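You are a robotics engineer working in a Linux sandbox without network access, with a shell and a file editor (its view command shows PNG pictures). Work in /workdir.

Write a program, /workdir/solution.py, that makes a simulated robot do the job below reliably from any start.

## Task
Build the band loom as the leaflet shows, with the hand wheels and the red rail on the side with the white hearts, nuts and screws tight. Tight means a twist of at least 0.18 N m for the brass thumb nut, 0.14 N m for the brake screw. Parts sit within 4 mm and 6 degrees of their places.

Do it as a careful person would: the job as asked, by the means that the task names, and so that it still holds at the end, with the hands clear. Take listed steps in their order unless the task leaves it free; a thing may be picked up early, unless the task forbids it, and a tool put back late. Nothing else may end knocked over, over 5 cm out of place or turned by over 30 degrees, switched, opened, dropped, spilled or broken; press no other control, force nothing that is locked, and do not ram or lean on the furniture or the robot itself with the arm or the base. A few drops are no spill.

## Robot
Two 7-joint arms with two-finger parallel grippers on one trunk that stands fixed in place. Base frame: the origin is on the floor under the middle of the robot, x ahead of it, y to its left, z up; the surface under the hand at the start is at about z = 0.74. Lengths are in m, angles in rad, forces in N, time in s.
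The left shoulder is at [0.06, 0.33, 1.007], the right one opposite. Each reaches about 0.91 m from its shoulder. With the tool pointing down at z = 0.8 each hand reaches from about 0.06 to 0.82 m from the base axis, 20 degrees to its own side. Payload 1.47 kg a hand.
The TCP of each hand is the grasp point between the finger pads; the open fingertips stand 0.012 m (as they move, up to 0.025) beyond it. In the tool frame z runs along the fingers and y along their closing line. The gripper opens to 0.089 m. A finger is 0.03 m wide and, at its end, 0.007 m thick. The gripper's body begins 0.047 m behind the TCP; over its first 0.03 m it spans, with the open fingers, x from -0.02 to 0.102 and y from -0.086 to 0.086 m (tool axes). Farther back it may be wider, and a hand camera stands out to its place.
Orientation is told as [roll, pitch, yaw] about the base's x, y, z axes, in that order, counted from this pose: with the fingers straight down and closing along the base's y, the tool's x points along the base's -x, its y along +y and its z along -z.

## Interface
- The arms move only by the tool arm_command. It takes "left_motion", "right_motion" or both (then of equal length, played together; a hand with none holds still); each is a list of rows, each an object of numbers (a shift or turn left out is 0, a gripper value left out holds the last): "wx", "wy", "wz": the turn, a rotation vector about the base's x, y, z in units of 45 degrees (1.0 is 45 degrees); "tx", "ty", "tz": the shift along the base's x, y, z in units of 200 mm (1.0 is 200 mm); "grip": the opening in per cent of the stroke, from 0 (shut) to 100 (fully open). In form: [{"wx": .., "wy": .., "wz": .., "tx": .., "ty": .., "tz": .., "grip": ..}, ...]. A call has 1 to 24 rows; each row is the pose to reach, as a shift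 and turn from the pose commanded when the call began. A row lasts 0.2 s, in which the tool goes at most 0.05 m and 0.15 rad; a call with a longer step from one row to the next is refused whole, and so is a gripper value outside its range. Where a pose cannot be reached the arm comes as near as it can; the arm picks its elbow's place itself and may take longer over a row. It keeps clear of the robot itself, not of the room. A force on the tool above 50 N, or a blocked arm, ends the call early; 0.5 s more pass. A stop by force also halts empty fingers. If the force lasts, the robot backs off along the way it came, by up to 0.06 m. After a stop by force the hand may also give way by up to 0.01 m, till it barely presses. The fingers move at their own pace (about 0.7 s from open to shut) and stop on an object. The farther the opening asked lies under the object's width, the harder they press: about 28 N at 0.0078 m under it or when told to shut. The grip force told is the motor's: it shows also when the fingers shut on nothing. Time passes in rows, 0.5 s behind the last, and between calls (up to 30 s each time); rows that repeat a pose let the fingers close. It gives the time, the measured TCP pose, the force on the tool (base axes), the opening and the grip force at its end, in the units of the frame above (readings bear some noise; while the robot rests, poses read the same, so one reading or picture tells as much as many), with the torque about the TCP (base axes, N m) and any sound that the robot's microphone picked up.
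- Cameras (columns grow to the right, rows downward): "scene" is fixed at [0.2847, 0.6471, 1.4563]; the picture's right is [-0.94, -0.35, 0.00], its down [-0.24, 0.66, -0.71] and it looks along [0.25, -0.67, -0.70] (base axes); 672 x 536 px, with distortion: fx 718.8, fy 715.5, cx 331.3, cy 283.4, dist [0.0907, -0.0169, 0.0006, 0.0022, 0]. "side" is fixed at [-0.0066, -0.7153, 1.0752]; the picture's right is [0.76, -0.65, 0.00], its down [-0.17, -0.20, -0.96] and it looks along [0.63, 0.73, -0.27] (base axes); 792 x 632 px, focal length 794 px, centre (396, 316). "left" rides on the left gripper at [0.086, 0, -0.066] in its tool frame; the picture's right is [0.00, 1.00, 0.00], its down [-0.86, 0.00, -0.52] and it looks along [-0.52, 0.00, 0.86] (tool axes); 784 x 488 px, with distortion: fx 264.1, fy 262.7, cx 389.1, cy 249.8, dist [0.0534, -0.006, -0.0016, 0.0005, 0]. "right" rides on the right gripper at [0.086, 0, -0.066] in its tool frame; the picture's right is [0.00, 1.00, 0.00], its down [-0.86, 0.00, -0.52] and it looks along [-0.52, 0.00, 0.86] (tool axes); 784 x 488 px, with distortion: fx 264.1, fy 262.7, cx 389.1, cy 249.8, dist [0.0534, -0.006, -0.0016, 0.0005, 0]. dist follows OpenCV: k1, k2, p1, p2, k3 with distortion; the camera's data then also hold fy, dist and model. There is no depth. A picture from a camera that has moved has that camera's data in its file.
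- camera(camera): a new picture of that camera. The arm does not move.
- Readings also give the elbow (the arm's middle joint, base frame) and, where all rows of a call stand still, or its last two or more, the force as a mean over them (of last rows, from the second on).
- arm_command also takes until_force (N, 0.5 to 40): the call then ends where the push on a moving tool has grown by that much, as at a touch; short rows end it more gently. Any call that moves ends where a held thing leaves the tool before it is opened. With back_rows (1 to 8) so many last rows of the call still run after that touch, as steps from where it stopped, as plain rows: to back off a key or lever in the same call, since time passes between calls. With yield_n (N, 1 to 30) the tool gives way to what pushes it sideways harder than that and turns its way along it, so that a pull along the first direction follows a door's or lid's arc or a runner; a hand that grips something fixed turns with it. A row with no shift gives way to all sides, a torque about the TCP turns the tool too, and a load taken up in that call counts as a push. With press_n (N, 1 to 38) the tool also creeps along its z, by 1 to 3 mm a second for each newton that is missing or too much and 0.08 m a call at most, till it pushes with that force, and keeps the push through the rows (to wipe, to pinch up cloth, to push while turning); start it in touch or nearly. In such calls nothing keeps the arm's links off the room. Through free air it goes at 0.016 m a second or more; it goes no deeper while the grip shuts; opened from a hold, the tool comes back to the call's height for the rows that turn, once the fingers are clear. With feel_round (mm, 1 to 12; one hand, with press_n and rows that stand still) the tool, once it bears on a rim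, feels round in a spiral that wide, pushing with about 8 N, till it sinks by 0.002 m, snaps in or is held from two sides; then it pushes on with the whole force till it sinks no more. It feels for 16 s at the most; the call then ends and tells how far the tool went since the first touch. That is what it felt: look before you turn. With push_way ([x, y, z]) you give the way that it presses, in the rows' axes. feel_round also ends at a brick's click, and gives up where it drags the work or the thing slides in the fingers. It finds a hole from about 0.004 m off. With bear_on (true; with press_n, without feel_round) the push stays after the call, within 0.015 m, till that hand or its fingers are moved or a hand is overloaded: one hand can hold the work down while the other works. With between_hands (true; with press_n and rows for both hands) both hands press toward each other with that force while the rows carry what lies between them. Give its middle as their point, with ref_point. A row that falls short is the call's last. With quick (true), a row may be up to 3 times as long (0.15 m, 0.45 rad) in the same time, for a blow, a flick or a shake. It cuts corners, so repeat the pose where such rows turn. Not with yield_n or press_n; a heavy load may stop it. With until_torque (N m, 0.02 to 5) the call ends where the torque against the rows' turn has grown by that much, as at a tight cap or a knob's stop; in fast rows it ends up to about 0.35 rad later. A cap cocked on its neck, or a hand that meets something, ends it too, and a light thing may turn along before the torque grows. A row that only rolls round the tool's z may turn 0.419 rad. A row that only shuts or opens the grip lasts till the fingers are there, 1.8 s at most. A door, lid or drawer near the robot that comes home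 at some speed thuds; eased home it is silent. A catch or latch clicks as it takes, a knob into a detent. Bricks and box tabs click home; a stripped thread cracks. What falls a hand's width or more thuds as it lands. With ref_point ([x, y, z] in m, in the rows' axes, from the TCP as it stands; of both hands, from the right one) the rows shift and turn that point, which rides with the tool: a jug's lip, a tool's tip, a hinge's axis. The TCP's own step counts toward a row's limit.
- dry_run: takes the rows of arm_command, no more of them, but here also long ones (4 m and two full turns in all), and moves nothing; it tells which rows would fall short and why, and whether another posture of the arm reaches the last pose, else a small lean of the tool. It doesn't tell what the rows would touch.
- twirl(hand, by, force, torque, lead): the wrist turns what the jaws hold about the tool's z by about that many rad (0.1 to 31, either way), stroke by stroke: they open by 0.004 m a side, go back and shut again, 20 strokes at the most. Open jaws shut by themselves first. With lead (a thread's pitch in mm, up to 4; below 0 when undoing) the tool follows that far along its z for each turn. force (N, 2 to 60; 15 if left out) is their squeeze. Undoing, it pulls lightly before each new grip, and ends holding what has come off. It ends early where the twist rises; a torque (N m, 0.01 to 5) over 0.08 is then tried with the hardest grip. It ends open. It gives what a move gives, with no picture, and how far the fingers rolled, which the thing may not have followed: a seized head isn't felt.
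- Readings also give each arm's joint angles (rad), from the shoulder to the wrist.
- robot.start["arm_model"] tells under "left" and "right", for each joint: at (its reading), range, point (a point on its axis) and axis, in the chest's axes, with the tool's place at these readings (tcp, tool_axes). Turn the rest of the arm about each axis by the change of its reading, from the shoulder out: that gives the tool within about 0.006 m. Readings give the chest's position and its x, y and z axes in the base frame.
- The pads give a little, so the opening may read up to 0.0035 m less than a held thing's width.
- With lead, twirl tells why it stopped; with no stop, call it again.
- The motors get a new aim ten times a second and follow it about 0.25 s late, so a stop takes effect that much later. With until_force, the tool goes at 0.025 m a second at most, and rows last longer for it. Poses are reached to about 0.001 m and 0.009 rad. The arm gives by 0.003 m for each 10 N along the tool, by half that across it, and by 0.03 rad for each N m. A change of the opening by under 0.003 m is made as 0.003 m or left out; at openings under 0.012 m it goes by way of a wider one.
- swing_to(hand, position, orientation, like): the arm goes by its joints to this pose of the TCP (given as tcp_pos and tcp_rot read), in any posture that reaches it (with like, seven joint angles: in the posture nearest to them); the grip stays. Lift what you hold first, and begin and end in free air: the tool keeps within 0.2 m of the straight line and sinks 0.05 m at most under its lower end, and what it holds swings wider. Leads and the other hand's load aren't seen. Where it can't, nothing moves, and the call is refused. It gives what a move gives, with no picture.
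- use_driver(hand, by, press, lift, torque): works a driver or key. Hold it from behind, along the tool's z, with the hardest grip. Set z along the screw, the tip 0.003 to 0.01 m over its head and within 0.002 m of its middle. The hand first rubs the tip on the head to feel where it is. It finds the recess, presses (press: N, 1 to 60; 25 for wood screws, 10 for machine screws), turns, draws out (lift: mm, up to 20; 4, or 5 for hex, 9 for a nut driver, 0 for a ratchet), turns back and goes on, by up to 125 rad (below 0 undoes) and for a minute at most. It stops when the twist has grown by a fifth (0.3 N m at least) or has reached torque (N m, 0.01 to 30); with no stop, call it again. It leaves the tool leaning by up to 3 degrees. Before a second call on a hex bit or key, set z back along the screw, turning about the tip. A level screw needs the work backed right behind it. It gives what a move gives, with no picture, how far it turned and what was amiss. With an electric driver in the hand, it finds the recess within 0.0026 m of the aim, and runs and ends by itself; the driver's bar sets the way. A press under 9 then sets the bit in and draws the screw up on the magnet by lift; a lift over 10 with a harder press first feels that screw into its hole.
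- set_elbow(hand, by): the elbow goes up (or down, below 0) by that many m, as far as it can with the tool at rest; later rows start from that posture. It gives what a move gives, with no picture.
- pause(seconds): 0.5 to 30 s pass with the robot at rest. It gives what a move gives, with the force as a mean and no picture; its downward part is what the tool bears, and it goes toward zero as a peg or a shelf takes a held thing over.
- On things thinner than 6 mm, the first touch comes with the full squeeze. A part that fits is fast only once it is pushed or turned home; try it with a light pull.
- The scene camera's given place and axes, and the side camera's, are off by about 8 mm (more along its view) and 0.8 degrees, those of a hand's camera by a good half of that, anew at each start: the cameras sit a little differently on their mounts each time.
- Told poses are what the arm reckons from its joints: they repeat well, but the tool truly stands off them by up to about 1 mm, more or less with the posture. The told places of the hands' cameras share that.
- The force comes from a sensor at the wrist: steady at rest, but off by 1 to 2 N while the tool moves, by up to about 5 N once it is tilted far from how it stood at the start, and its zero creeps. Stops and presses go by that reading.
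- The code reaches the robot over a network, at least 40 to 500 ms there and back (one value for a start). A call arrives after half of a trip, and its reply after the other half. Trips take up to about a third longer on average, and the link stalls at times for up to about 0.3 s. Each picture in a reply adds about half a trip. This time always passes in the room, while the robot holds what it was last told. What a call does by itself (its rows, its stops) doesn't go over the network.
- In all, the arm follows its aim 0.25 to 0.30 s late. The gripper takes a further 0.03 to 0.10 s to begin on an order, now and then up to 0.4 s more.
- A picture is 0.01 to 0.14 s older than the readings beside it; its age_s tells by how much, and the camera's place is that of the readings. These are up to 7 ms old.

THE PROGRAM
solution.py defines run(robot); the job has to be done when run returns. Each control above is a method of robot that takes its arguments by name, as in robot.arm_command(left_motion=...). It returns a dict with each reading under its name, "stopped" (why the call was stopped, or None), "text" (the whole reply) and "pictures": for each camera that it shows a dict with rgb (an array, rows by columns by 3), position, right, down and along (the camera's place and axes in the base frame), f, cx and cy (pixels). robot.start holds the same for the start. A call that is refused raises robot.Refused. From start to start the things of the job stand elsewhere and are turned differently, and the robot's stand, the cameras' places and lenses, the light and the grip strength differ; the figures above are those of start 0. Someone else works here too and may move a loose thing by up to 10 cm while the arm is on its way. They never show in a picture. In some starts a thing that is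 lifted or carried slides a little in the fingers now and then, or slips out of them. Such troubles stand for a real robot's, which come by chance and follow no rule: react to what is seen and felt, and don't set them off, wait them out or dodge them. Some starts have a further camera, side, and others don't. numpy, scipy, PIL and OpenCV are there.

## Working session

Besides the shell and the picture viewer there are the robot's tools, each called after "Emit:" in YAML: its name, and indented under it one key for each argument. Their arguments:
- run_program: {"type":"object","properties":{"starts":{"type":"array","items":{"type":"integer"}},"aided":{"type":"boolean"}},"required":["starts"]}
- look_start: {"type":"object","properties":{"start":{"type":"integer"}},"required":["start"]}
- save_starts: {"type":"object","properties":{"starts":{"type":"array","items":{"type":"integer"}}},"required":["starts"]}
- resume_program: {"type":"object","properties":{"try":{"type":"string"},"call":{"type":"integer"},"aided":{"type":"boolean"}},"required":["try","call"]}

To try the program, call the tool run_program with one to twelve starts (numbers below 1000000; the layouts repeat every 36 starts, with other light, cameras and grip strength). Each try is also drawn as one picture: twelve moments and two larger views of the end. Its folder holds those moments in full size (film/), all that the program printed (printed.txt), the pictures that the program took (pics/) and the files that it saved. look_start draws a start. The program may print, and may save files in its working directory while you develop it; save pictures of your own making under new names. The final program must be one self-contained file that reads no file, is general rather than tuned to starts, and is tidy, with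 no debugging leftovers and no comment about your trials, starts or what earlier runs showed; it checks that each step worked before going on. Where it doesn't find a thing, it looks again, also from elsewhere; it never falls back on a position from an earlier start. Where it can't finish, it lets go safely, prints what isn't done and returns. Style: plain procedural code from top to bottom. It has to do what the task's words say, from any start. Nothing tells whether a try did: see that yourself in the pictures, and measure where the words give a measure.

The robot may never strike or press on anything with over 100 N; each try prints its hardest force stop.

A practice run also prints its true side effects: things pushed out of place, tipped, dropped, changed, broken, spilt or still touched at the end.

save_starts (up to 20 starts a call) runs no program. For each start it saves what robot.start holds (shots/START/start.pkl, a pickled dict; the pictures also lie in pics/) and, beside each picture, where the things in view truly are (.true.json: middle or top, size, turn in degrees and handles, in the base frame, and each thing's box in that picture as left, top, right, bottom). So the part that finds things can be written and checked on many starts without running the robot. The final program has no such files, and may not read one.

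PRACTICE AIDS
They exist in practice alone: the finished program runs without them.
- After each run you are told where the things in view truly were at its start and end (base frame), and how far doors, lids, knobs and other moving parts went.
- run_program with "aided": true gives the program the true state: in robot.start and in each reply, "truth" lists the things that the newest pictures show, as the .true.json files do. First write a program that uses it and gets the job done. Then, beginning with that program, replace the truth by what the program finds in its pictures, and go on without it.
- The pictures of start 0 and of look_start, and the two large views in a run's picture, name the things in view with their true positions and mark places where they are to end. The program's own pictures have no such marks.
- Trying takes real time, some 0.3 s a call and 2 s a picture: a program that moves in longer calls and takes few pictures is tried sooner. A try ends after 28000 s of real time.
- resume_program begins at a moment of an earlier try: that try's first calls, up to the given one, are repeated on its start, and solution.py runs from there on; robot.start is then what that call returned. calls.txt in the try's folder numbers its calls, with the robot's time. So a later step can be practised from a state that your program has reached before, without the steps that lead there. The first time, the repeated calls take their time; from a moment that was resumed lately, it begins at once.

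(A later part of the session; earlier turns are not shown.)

View /workdir/pics/ends0.png

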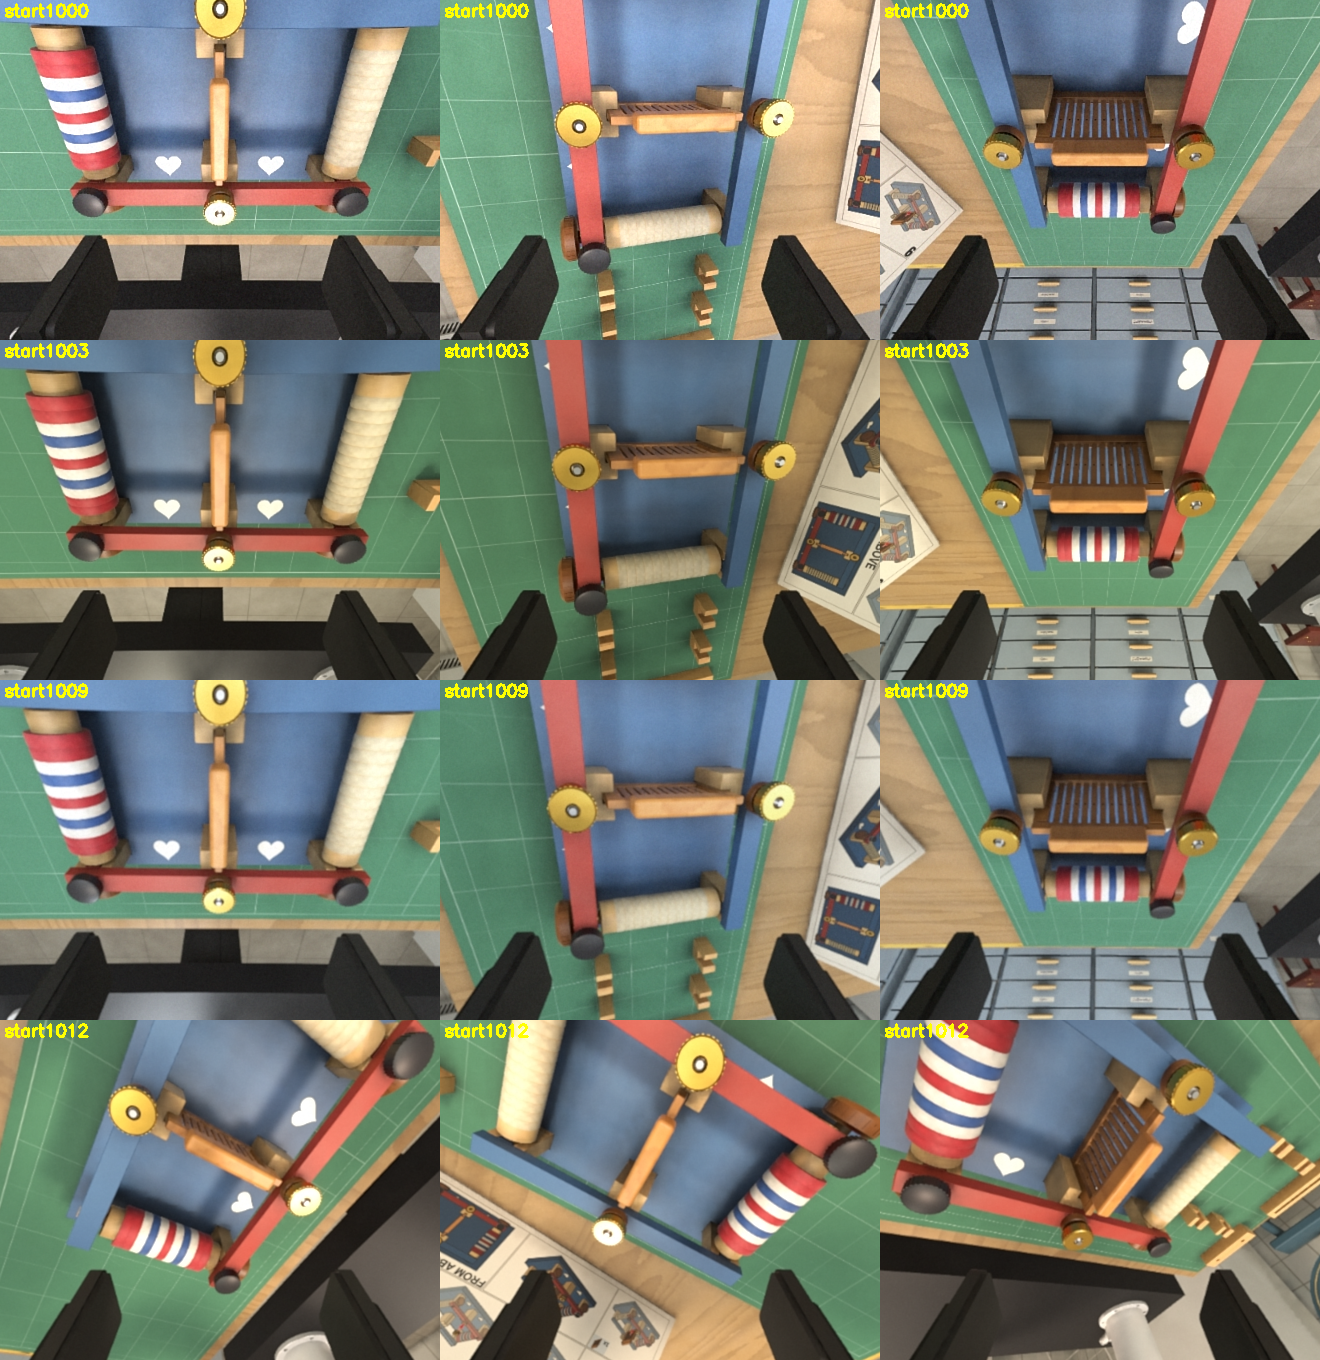

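View /workdir/pics/ends1.png

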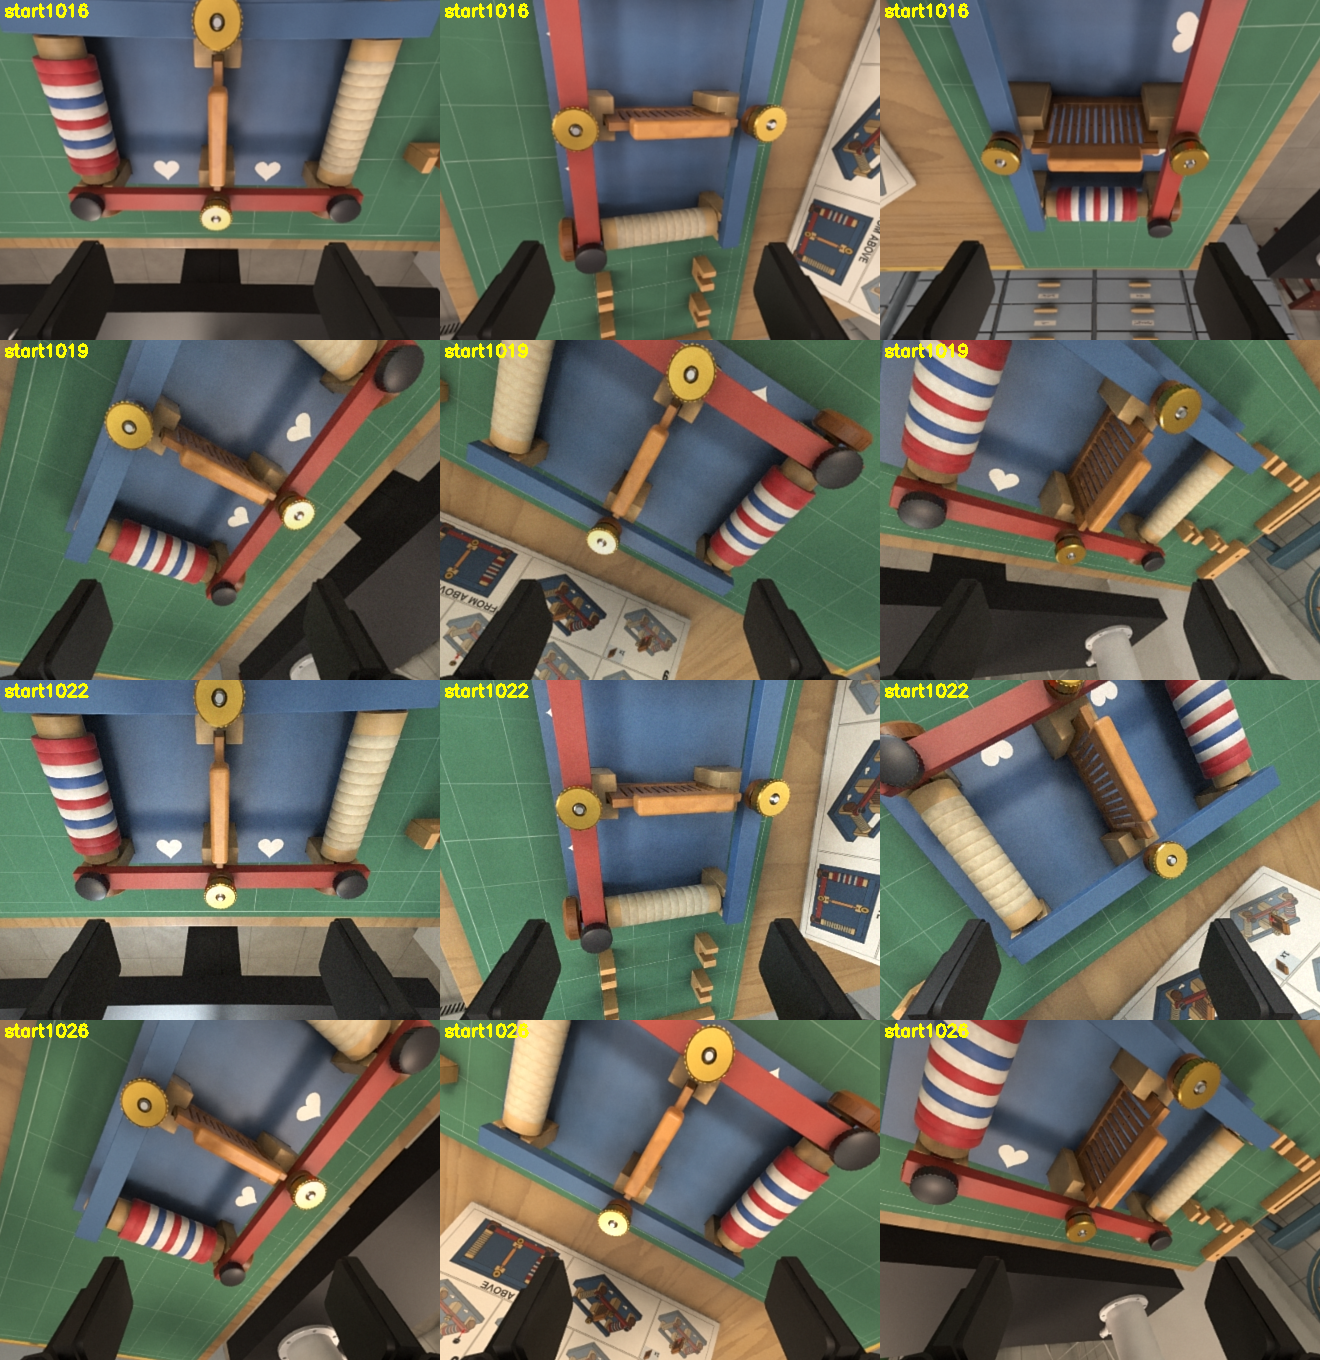

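View /workdir/pics/ends2.png

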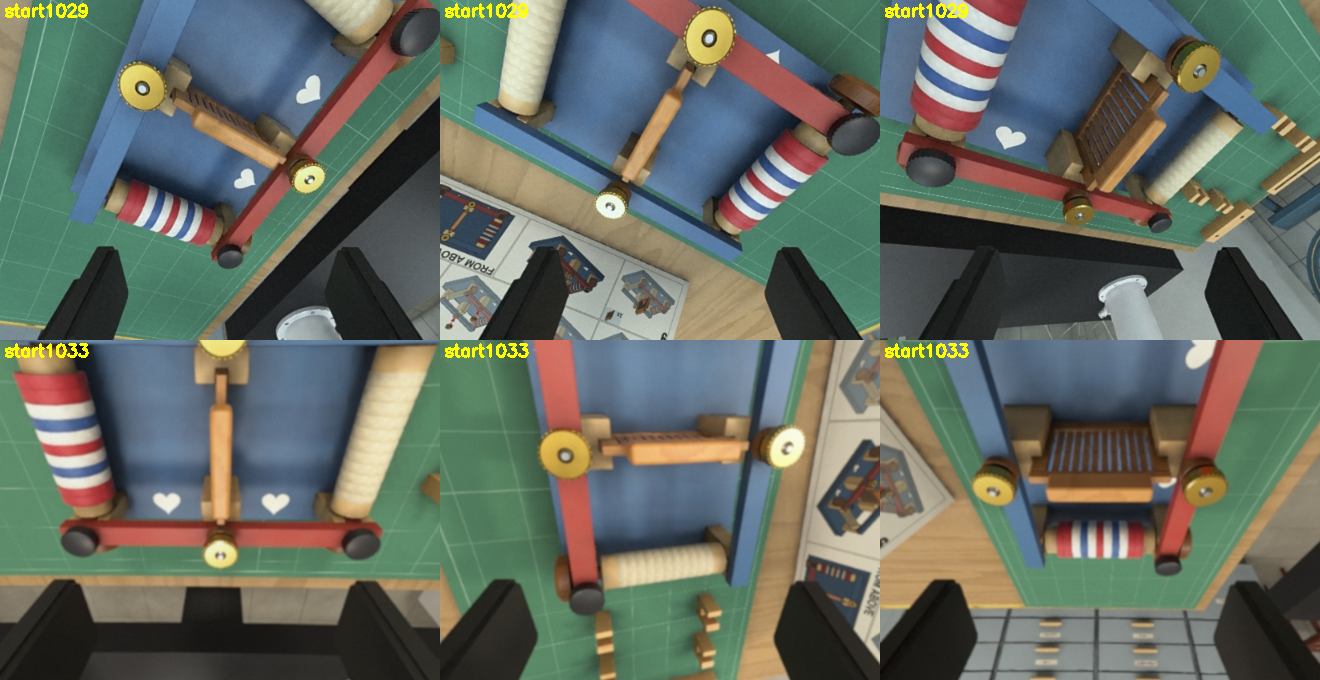

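```bash
cd /workdir && sed -n 180,640p solution.py
```

```text
    p = points[:, None]
    hit = ((p > model["boxes"][:, 0]) & (p < model["boxes"][:, 1])).all(2).any(1)
    r, z0, z1, x, y = model["drums"].T
    return hit | ((np.hypot(p[..., 0] - x, p[..., 1] - y) < r) & (p[..., 2] > z0) & (p[..., 2] < z1)).any(1)


def blocked(model, points, eye, margin):
    """Which sight lines from the points to the eye pass through the model, grown by the margin."""
    p, d = points[:, None], (eye - points)[:, None] + 1e-9
    a, b = (model["boxes"][:, 0] - margin - p) / d, (model["boxes"][:, 1] + margin - p) / d
    hit = (np.maximum(np.minimum(a, b).max(2), 0) < np.minimum(np.maximum(a, b).min(2), 1)).any(1)
    if len(model["drums"]):
        r, z0, z1, x, y = model["drums"].T
        px, py, flat = p[..., 0] - x, p[..., 1] - y, d[..., 0] ** 2 + d[..., 1] ** 2
        middle = -(px * d[..., 0] + py * d[..., 1]) / flat
        half = np.sqrt(np.maximum(middle ** 2 - (px * px + py * py - (r + margin) ** 2) / flat, 0))
        a, b = (z0 - margin - p[..., 2]) / d[..., 2], (z1 + margin - p[..., 2]) / d[..., 2]
        enter = np.maximum(np.maximum(np.minimum(a, b), middle - half), 0)
        hit |= (enter < np.minimum(np.minimum(np.maximum(a, b), middle + half), 1)).any(1)
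    return hit


def line_samples(a, b, spacing):
    """Rows of point, tangent and shift by the bevel along a line."""
    n = max(int(round(length(b - a) / spacing)), 1)
    return np.c_[a + (b - a) * (np.arange(n)[:, None] + 0.5) / n, np.tile(unit(b - a), (n, 1)), np.zeros((n, 3))]


def ring_samples(r, z, x, y, spacing):
    n = max(int(2 * np.pi * r / spacing), 10)
    a = np.arange(n) * 2 * np.pi / n
    return np.c_[x + r * np.cos(a), y + r * np.sin(a), np.full(n, z), -np.sin(a), np.cos(a), np.zeros((n, 4))]


def solid(boxes=(), drums=()):
    """Boxes and drums in mm as a model, with a box round each drum for the clearance tests."""
    boxes = np.array(boxes, float).reshape(-1, 3, 2).transpose(0, 2, 1) * MM
    drums = np.array(drums, float).reshape(-1, 5) * MM
    hulls = np.array(list(boxes) + [[[x - r, y - r, z0], [x + r, y + r, z1]] for r, z0, z1, x, y in drums])
    return dict(boxes=boxes, drums=drums, hulls=hulls)


def make_model(shape):
    """The solids of a shape, points on its edges and points in its body."""
    model = solid(shape.get("boxes", ()), shape.get("drums", ()))
    low, high = model["hulls"][:, 0].min(0), model["hulls"][:, 1].max(0)
    size = length(high - low)
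    spacing = np.clip(size / 22, 2.5 * MM, 7 * MM)
    edges = [ring_samples(r, z, x, y, spacing) for r, z0, z1, x, y in model["drums"] for z in (z0, z1)]
    for box in model["boxes"]:
        for axis, i, j in itertools.product(range(3), (0, 1), (0, 1)):
            ends = np.tile(box[np.roll([0, i, j], axis), range(3)], (2, 1))
            ends[:, axis] = box[:, axis]
            edges.append(line_samples(*ends, spacing))
    edges = np.vstack(edges)
    level = np.abs(edges[:, 5:6]) < 0.5
    u = np.where(level, Z, X)
    v = np.cross(edges[:, 3:6], u)
    corners = np.array([a * u + b * v for a in (-1, 1) for b in (-1, 1)])
    filled = np.array([inside(model, edges[:, :3] + 0.2 * MM * corner) for corner in corners])
    edges[:, 6:] = shape.get("bevel", 0.12) * MM * (corners * filled[..., None]).sum(0) * (2 - filled.sum(0))[:, None]
    edges = [edges[filled.sum(0) % 2 == 1]]
    edges += [ring_samples(*np.array(ring) * MM, spacing) for ring in shape.get("rings", ())]
    for x0, x1, y0, y1, z in shape.get("pits", ()):
        corners = np.array([(x0, y0, z), (x1, y0, z), (x1, y1, z), (x0, y1, z)]) * MM
        edges += [line_samples(corners[k - 1], corners[k], 4 * MM) for k in range(4)]
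    body = low + (high - low) * np.random.default_rng(0).uniform(0.06, 0.94, (600, 3))
    flips = np.array([np.eye(3)] + ([turn(shape["flip"], 180)] if "flip" in shape else []))
    body = body[inside(model, body)][:60]
    patches = [(body, shape["colour"])] + ([(np.outer(shape["shank"], Z * MM), "steel")] if "shank" in shape else [])
    return dict(model, edges=np.vstack(edges), body=body, patches=patches, size=size, spacing=spacing,
                low=low, high=high, radius=length(np.maximum(-low, high)), round=not len(model["boxes"]), flips=flips,
                colour=shape["colour"], rests=np.array(shape["rests"] + shape.get("poises", [])), steady=shape["rests"],
                footed="footed" in shape, swaps=flips[:1] if "footed" in shape else flips)


def angles_to(model, R, others):
    """The angles in degrees from an orientation to others, not counting turns that change nothing."""
    between = np.swapaxes(others @ model["flips"][:, None], -1, -2) @ R
    cosine = between[..., 2, 2] if model["round"] else (np.trace(between, axis1=-2, axis2=-1) - 1) / 2
    return np.degrees(np.arccos(np.clip(cosine.max(0), -1, 1)))


def distinct(model, R, degrees):
    """The numbers of the orientations that differ from all earlier ones."""
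    left, kept = np.arange(len(R)), []
    while len(left):
        kept.append(left[0])
        left = left[angles_to(model, R[left[0]], R[left]) > degrees]
    return kept


def visible_edges(model, eye):
    """The edge and outline points that show from an eye given in the model's frame."""
    edges = [model["edges"]]
    for r, z0, z1, x, y in model["drums"]:
        away = np.hypot(eye[0] - x, eye[1] - y)
        if away > 1.5 * r:
            for a in np.arctan2(eye[1] - y, eye[0] - x) + np.array([-1, 1]) * np.arccos(r / away):
                foot = np.array([x + r * np.cos(a), y + r * np.sin(a), z0])
                edges.append(line_samples(foot, foot + Z * (z1 - z0), model["spacing"]))
    edges = np.vstack(edges)
    edges = edges[~blocked(model, edges[:, :3], eye, -0.1 * MM)]
    return np.c_[edges[:, :3] + edges[:, 6:], edges[:, 3:6]]


def outline_table(model):
    """For 12 x 24 viewing directions, 36 of the edge points that show."""
    if "table" not in model:
        ways = [turn(Z, 15 * j - 172.5) @ turn(Y, 15 * i + 7.5) @ Z for i in range(12) for j in range(24)]
        rows = [visible_edges(model, (0.3 + model["size"]) * way) for way in ways]
        model["table"] = np.array([e[np.linspace(0, len(e) - 1, 36).astype(int)] for e in rows], np.float32)
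    return model["table"]


def lowest(model, R):
    """How far the model reaches below its origin, for one orientation or many."""
    up = R[..., 2, :][..., None, :]
    middle, half = model["boxes"].mean(1), np.diff(model["boxes"], axis=1)[:, 0] / 2
    r, z0, z1, x, y = model["drums"].T
    boxes = (np.abs(up) * half - up * middle).sum(-1)
    drums = (r * np.hypot(up[..., 0], up[..., 1]) - np.minimum(up[..., 2] * z0, up[..., 2] * z1)
             - up[..., 0] * x - up[..., 1] * y)
    return np.concatenate([boxes, drums], -1).max(-1)


def tip_reach(gap):
    """How far the fingertips stand beyond the TCP at an opening."""
    return np.sqrt(0.055 ** 2 - (0.0355 - (FULL_GAP - gap) / 2) ** 2) - 0.030


def finger_boxes(gap):
    """The fingers (four boxes) and their links in the tool frame, in mm."""
    g, e = gap / 2 / MM, tip_reach(gap) / MM
    side = [(15, g, g + 7, e - 12, e), (16, g, g + 16, e - 42, e - 9), (15, g, g + 28, e - 60, e - 40),
            (13, 20, g + 52, -90, e - 56)]
    return [(-x, x, *sorted((s * y0, s * y1)), z0, z1) for x, y0, y1, z0, z1 in side for s in (-1, 1)]


def finger_model(gap):
    return solid(finger_boxes(gap))


def hand_model(gap):
    """Fingers, body, camera and wrist in the tool frame."""
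    return solid(finger_boxes(gap) + [(-31, 31, -55, 55, -160, -47), (68, 112, -16, 16, -100, -52),
                                      (30, 80, -8, 8, -130, -80), (-58, -30, -17, 17, -123, -77),
                                      (-45, 45, -50, 50, -300, -150)])


def placed_boxes(model, T):
    """Frames and half sizes of a model's boxes at one pose or many."""
    frames = T[..., None, :, :] @ pose(model["hulls"].mean(1))
    return frames, np.broadcast_to(np.diff(model["hulls"], axis=1)[:, 0] / 2, frames.shape[:-2] + (3,))


def gaps(boxes, others, far=0.03):
    """The free distance from each of the boxes to the nearest of the others, up to far."""
    frames, halves = boxes[0].reshape(-1, 4, 4), boxes[1].reshape(-1, 3)
    result, middles, radii = np.full(len(frames), far), frames[:, :3, 3].copy(), length(halves)
    for frame, half in zip(*others):
        t = (middles - frame[:3, 3]) @ frame[:3, :3]
        near = np.flatnonzero(length(np.maximum(np.abs(t) - half, 0)) - radii < result)
        if not len(near):
            continue
        axes = np.swapaxes(frames[near, :3, :3], 1, 2) @ frame[:3, :3]
        crossed = np.cross(axes[:, :, None], np.eye(3)).reshape(-1, 9, 3)
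        ways = np.concatenate([axes, np.broadcast_to(np.eye(3), axes.shape), crossed], 1)
        apart = (np.abs(ways @ t[near, :, None]) - np.abs(ways @ np.swapaxes(axes, 1, 2)) @ halves[near, :, None]
                 )[..., 0] - np.abs(ways) @ half
        apart = np.where(length(ways) > 0.05, apart / np.maximum(length(ways), 0.05), -1)
        result[near] = np.minimum(result[near], apart.max(1))
    return result.reshape(boxes[0].shape[:-2])


# ---------------------------------------------------------------- the arms

def arm_poses(hand, joints):
    """Tool poses, joint places and joint axes for rows of joint angles."""
    arm = S["arms"][hand]
    R, t = np.tile(np.eye(3), (len(joints), 1, 1)), np.tile(S["chest"], (len(joints), 1))
    places, axes = [], []
    for axis, point, angle in zip(unit(np.array(arm["axis"])), np.array(arm["point"]), (joints - arm["at"]).T):
        places.append(R @ point + t)
        axes.append(R @ axis)
        K = np.cross(np.eye(3), axis)
        R = R @ (np.eye(3) + np.sin(angle)[:, None, None] * K + (1 - np.cos(angle))[:, None, None] * K @ K)
        t = places[-1] - R @ point
    return pose(R @ arm["tcp"] + t, R @ np.array(arm["tool_axes"]).T), np.stack(places, 1), np.stack(axes, 1)


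def shoulder(hand):
    return S["chest"] + S["arms"][hand]["point"][0]


def solve_arm(hand, T):
    """Elbow-up joint angles that come nearest to each tool pose, and by how much they miss it."""
    sense = np.sign(S["arms"][hand]["axis"][0][2])
    wrist = T[:, :3, 3] - 0.15 * T[:, :3, 2] - shoulder(hand)
    bearing = np.arctan2(wrist[:, 1], wrist[:, 0])
    joints = np.tile([0, 0.2, 0, 1.8, 0, 1.2, 0], (len(T), 1))
    joints[:, 0] = sense * bearing
    joints[:, 6] = sense * (bearing - np.arctan2(-T[:, 0, 1], T[:, 1, 1]) + np.pi)
    low, high = np.array([[-2.8, -1.2, 0, 0.64, -1.9, 0.25, -9], [2.8, 1.6, 0, 3.0, 1.9, 2.8, 9]])
    for _ in range(14):
        now, places, axes = arm_poses(hand, joints)
        error = np.c_[T[:, :3, 3] - now[:, :3, 3], 0.15 * np.cross(now[:, :3, :3], T[:, :3, :3], axis=1).sum(2)]
        J = np.concatenate([np.cross(axes, now[:, None, :3, 3] - places), 0.3 * axes], 2)
        pull = (J @ error[..., None])[..., 0]
        J[((joints <= low) & (pull <= 0)) | ((joints >= high) & (pull >= 0))] = 0
        step = (J @ np.linalg.solve(np.swapaxes(J, 1, 2) @ J + 2e-4 * np.eye(6), error[..., None]))[..., 0]
        joints = np.clip(joints + step / np.maximum(np.abs(step).max(1, keepdims=True) / 0.5, 1), low, high)
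    joints[:, 6] = (joints[:, 6] + np.pi) % (2 * np.pi) - np.pi
    return joints, length(error) + (np.einsum("nij,nij->n", now[:, :3, :3], T[:, :3, :3]) < 2)


def in_reach(hand, T):
    """Joint angles for tool poses, and which of them are reached with room to spare at the wrist."""
    joints, miss = solve_arm(hand, T)
    return joints, (miss < 1 * MM) & (np.abs(joints[:, 6]) < 2.75)


def other_hand(hand):
    return HANDS[1 - HANDS.index(hand)]


def arm_room(hand, joints, around):
    """The free room of the forearm among things, and of the wrist in front of the other arm."""
    places = arm_poses(hand, joints)[1]
    along = places[:, 4] - places[:, 3]
    side = unit(np.cross(Z, along) + 1e-6)
    frames = pose(places[:, 3] + along / 2, np.stack([unit(along), side, np.cross(unit(along), side)], 2))
    halves = np.c_[length(along) / 2 + 0.06, np.tile([0.085, 0.065], (len(joints), 1))]
    apart = length(places[:, 4:, :2] - shoulder(other_hand(hand))[:2]).min(1)
    return np.minimum(gaps((frames, halves), around), apart - 0.235)


def obstacles(without=()):
    """The boxes of the robot's columns and of all things, the lost ones where they were last."""
    skipped = list(without) + list(S["held"].values())
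    placed = [(t["kind"], t.get("last") if t["pose"] is None else t["pose"]) for t in S["things"]
              if t["kind"] != "mat" and not any(t is other for other in skipped)]
    parts = [placed_boxes(S["models"][kind], T) for kind, T in placed if T is not None]
    parts += [placed_boxes(solid([(-75, 75, -75, 75, -270, 70)]), pose(shoulder(hand))) for hand in HANDS]
    return np.concatenate([p[0] for p in parts]), np.concatenate([p[1] for p in parts])


def floors():
    parts = [placed_boxes(solid([(-2000, 2000, -2000, 2000, -200, 0)]), pose(TABLE_Z * Z))]
    parts += [placed_boxes(S["models"]["mat"], t["pose"]) for t in every("mat")]
    return np.concatenate([p[0] for p in parts]), np.concatenate([p[1] for p in parts])


def hand_room(T, gap, around, far=0.03):
    """The least free room of the hand at tool poses; the fingers may come closer to things than its body."""
    boxes = placed_boxes(hand_model(gap), T)
    spare = np.where(np.arange(boxes[0].shape[-3]) < 4, 0, 3 * MM)
    to_floor = gaps(boxes, floors(), 0.008) - 2 * spare
    return np.minimum(gaps(boxes, around, far) - spare, np.where(to_floor > 1 * MM, 1, to_floor - 1 * MM)).min(-1)


def every(kind):
    return [t for t in S["things"] if t["kind"] == kind and t["pose"] is not None]


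def joint_state(hand):
    """The told tool pose, and how it shifts and turns with each joint."""
    reading = S["reading"]
    R = Rotation.from_euler("xyz", reading[hand + "_tcp_rot"]).as_matrix()
    T = pose(reading[hand + "_tcp_pos"], R @ TOOL_AT_ZERO)
    _, places, axes = arm_poses(hand, np.array([reading[hand + "_joint angles"]]))
    return T, np.c_[np.cross(axes[0], T[:3, 3] - places[0]), axes[0]].T


def tool_pose(hand):
    told, levers = joint_state(hand)
    return nudged(told, levers @ S["zero"][hand])


def finger_gap(hand):
    return S["reading"][hand + "_finger_gap"]


def contact_force(hand):
    return np.array(S["reading"][hand + "_contact_force"])


def command(control, **arguments):
    """Calls one of the robot's controls and keeps its readings."""
    reply = getattr(S["robot"], control)(**arguments)
    if "left_tcp_pos" in reply:
        S["reading"] = reply
    return reply


def rows_from(start, poses):
    steps = [step_between(start, T) / np.repeat([0.2, np.pi / 4], 3) for T in poses]
    return [dict(zip(("tx", "ty", "tz", "wx", "wy", "wz"), map(float, step))) for step in steps]


def move(hand, goals, gap=None, pace=1.0, rest=0, **options):
    """Moves in straight lines through the goals; tells why the move was stopped, if it was."""
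    path, last = [], tool_pose(hand)
    for goal in np.reshape(goals, (-1, 4, 4)):
        step = step_between(last, goal)
        n = int(max(length(step[:3]) / 0.046, length(step[3:]) / 0.14) / pace) + 1
        path += [nudged(last, step * (k + 1) / n) for k in range(n)]
        last = goal
    path += [last] * rest
    for first in range(0, len(path), 20):
        start, some = tool_pose(hand), path[first:first + 20]
        if first:
            some.insert(0, path[first - 1])
        rows = rows_from(start, some)
        if gap is not None:
            rows = [dict(row, grip=float(np.clip(100 * gap / FULL_GAP, 0, 100))) for row in rows]
        stopped = command("arm_command", **{hand + "_motion": rows}, **options)["stopped"]
        held, miss = S["held"][hand], step_between(some[-1], tool_pose(hand))
        if held and finger_gap(hand) < max(held["width"] - 5 * MM, held["width"] / 2):
            T = tool_pose(hand) @ held["in_hand"]
            T[2, 3] = ground_under(T[:3, 3]) + lowest(S["models"][held["kind"]], T[:3, :3])
            S["held"][hand], held["last"] = None, T
            raise Trouble(f"the {held['kind']} slipped out of the fingers")
        if stopped or length(miss[:3]) > 6 * MM or length(miss[3:]) > 0.04:
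            return stopped or "fell short"
    return None


def grip(hand, gap):
    move(hand, tool_pose(hand), gap=gap)


def natural_joints(hand):
    """The arm's joint angles with the elbow up, at the pose it has."""
    joints = solve_arm(hand, tool_pose(hand)[None])[0][0]
    joints[6] += 2 * np.pi * np.round((S["reading"][hand + "_joint angles"][6] - joints[6]) / (2 * np.pi))
    return joints


def swing(hand, T):
    """Goes to a pose in free air and takes up the elbow-up posture there."""
    command("swing_to", hand=hand, position=T[:3, 3].tolist(), like=solve_arm(hand, T[None])[0][0].tolist(),
            orientation=Rotation.from_matrix(T[:3, :3] @ TOOL_AT_ZERO).as_euler("xyz").tolist())


def path_room(hand, path, gap, around):
    """The free room of a hand, and of what it holds, at each tool pose."""
    held = S["held"][hand]
    room = np.minimum(hand_room(path, gap, around), gaps(placed_boxes(hand_model(gap), path), floors()).min(1))
    if held:
        boxes = placed_boxes(S["models"][held["kind"]], path @ held["in_hand"])
        room = np.minimum(room, np.minimum(gaps(boxes, around), gaps(boxes, floors())).min(1))
    return room


def free_path(hand, goal, gap):
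    """The lowest free path to the goal: up, across by the joints, and down."""
    start, held = tool_pose(hand), S["held"][hand]
    around = obstacles()
    first, last = natural_joints(hand), solve_arm(hand, goal[None])[0][0]
    best, under = (-1, None), 0.03
    if held:
        ends = np.array([start, goal]) @ held["in_hand"]
        bottoms = ends[:, 2, 3] - lowest(S["models"][held["kind"]], ends[:, :3, :3])
        under = max(under, start[2, 3] - bottoms[0], goal[2, 3] - bottoms[1])
    heights = CRUISE_Z + under + np.array([0, 0.03, 0.06, 0.09, 0.12, 0.16, 0.2, 0.26])
    for height in [0] * int(length(goal[:2, 3] - start[:2, 3]) < 0.04) + list(heights):
        raised = np.array([shifted(T, Z * max(height - T[2, 3], 0)) for T in (start, goal)])
        knots = [first, *solve_arm(hand, raised)[0], last]
        knots[1][6] += 2 * np.pi * np.round((first[6] - knots[1][6]) / (2 * np.pi))
        knots[2][6] += 2 * np.pi * np.round((last[6] - knots[2][6]) / (2 * np.pi))
        legs = [a + (b - a) * np.linspace(0, 1, int(np.abs(b - a).max() / 0.025) + 2)[1:, None]
                for a, b in zip(knots, knots[1:])]
        joints = np.vstack(legs)
        path = arm_poses(hand, joints)[0]
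        room = np.minimum(path_room(hand, path, gap, around), arm_room(hand, joints, around))
        from_ends = np.minimum(length(path[:, :2, 3] - start[:2, 3]), length(path[:, :2, 3] - goal[:2, 3]))
        need = np.clip(min(room[0], room[-1]) - 2 * MM + from_ends / 3, -1, 0.018)
        if (room - need).min() > best[0]:
            best = ((room - need).min(), path)
        if best[0] >= 0:
            break
    if best[0] < -8 * MM:
        raise Blocked("no free path")
    kept = [start]
    for T, following in zip(best[1], best[1][1:]):
        step = step_between(kept[-1], following)
        bend = unit(T[:3, 3] - kept[-1][:3, 3]) @ unit(following[:3, 3] - T[:3, 3])
        if length(step[:3]) > 0.045 or length(step[3:]) > 0.135 or (bend < 0.8 and length(step[:3]) > 0.015):
            kept.append(T)
    return np.array(kept[1:] + [goal])


def park_pose(hand):
    side = np.sign(shoulder(hand)[1])
    return pose((0.33, side * 0.52, 1.06), turn(Z, 180 + side * 35) @ TOOL_AT_ZERO)


def park(hand):
    if length(tool_pose(hand)[:3, 3] - park_pose(hand)[:3, 3]) > 0.02:
        cross(hand, park_pose(hand), None, 0)


def travel(hand, goal, gap=None, rest=1):
    """Takes the hand to a pose through free air, with the other hand out of the way."""
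    park(other_hand(hand))
    cross(hand, goal, gap, rest)


def make_room(hand):
    """Draws a hand that has got stuck away from the other arm, if nothing is in the way."""
    here = tool_pose(hand)
    away = unit((here[:3, 3] - shoulder(other_hand(hand))) * [1, 1, 0])
    path = shifted(here, np.outer([0.015, 0.03, 0.045], away))
    if path_room(hand, path, finger_gap(hand), obstacles()).min() > 5 * MM:
        move(hand, path[-1])


def cross(hand, goal, gap, rest):
    for attempt in range(3):
        if attempt == 2:
            make_room(hand)
        sag = arm_poses(hand, natural_joints(hand)[None])[1][0, 3, 2] - S["reading"][hand + "_elbow"][2]
        if sag > 0.04:
            command("set_elbow", hand=hand, by=float(sag))
        path = free_path(hand, goal, max(finger_gap(hand), gap or 0))
        stopped = move(hand, path, gap=gap, rest=rest)
        if stopped != "fell short":
            break
    if stopped:
        raise (Blocked if stopped == "fell short" else Trouble)(f"the {hand} hand was stopped on its way: {stopped}")


# ---------------------------------------------------------------- pictures

def make_view(picture, hand, tool, levers, gap):
    """A picture freed of its distortion, with its edges and the part of it that the fingers leave free."""
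    f, cx, cy = picture["f"], picture["cx"], picture["cy"]
    height, width = picture["rgb"].shape[:2]
    lens, ideal = (np.array([[f, 0, cx], [0, fy, cy], [0, 0, 1]]) for fy in (picture.get("fy", f), f))
    u, v = cv2.initUndistortRectifyMap(lens, np.array(picture.get("dist", np.zeros(5)), float), None, ideal,
                                       (width, height), cv2.CV_32FC1)
    rgb = cv2.GaussianBlur(cv2.remap(picture["rgb"].astype(np.float32), u, v, cv2.INTER_CUBIC), (0, 0), 0.6)
    axes = Rotation.from_matrix(np.array([picture["right"], picture["down"], picture["along"]]).T).as_matrix()
    view = dict(hand=hand, told=tool, levers=levers, on_tool=inverse(tool) @ pose(picture["position"], axes),
                gap=gap, f=f, centre=np.array([cx, cy]), rgb=np.clip(rgb + 0.5, 0, 255).astype(np.uint8),
                framed=(u > 3) & (u < width - 4) & (v > 3) & (v < height - 4))
    place_view(view)
    fingers = np.zeros((height, width), np.uint8)
    for box in finger_model(gap)["boxes"]:
        corners = project(view, apply(view["tool"], list(itertools.product(*box.T))))[0]
        cv2.fillConvexPoly(fingers, cv2.convexHull(corners.astype(np.int32)), 1)
    view["free"] = view["framed"] & (cv2.dilate(fingers, np.ones((9, 9))) == 0)
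    dx, dy = (cv2.Sobel(rgb, cv2.CV_32F, *order) for order in ((1, 0), (0, 1)))
    heading = np.arctan2((2 * dx * dy).sum(2), (dx * dx - dy * dy).sum(2)) / 2 + np.pi / 2
    edges = cv2.Canny(dx.astype(np.int16), dy.astype(np.int16), 22, 40, L2gradient=True) > 0
    view["edges"] = np.where(edges & view["free"], (heading * 16 / np.pi).astype(int) % 16, -9).astype(np.int8)
    return view


def take_view(hand):
```

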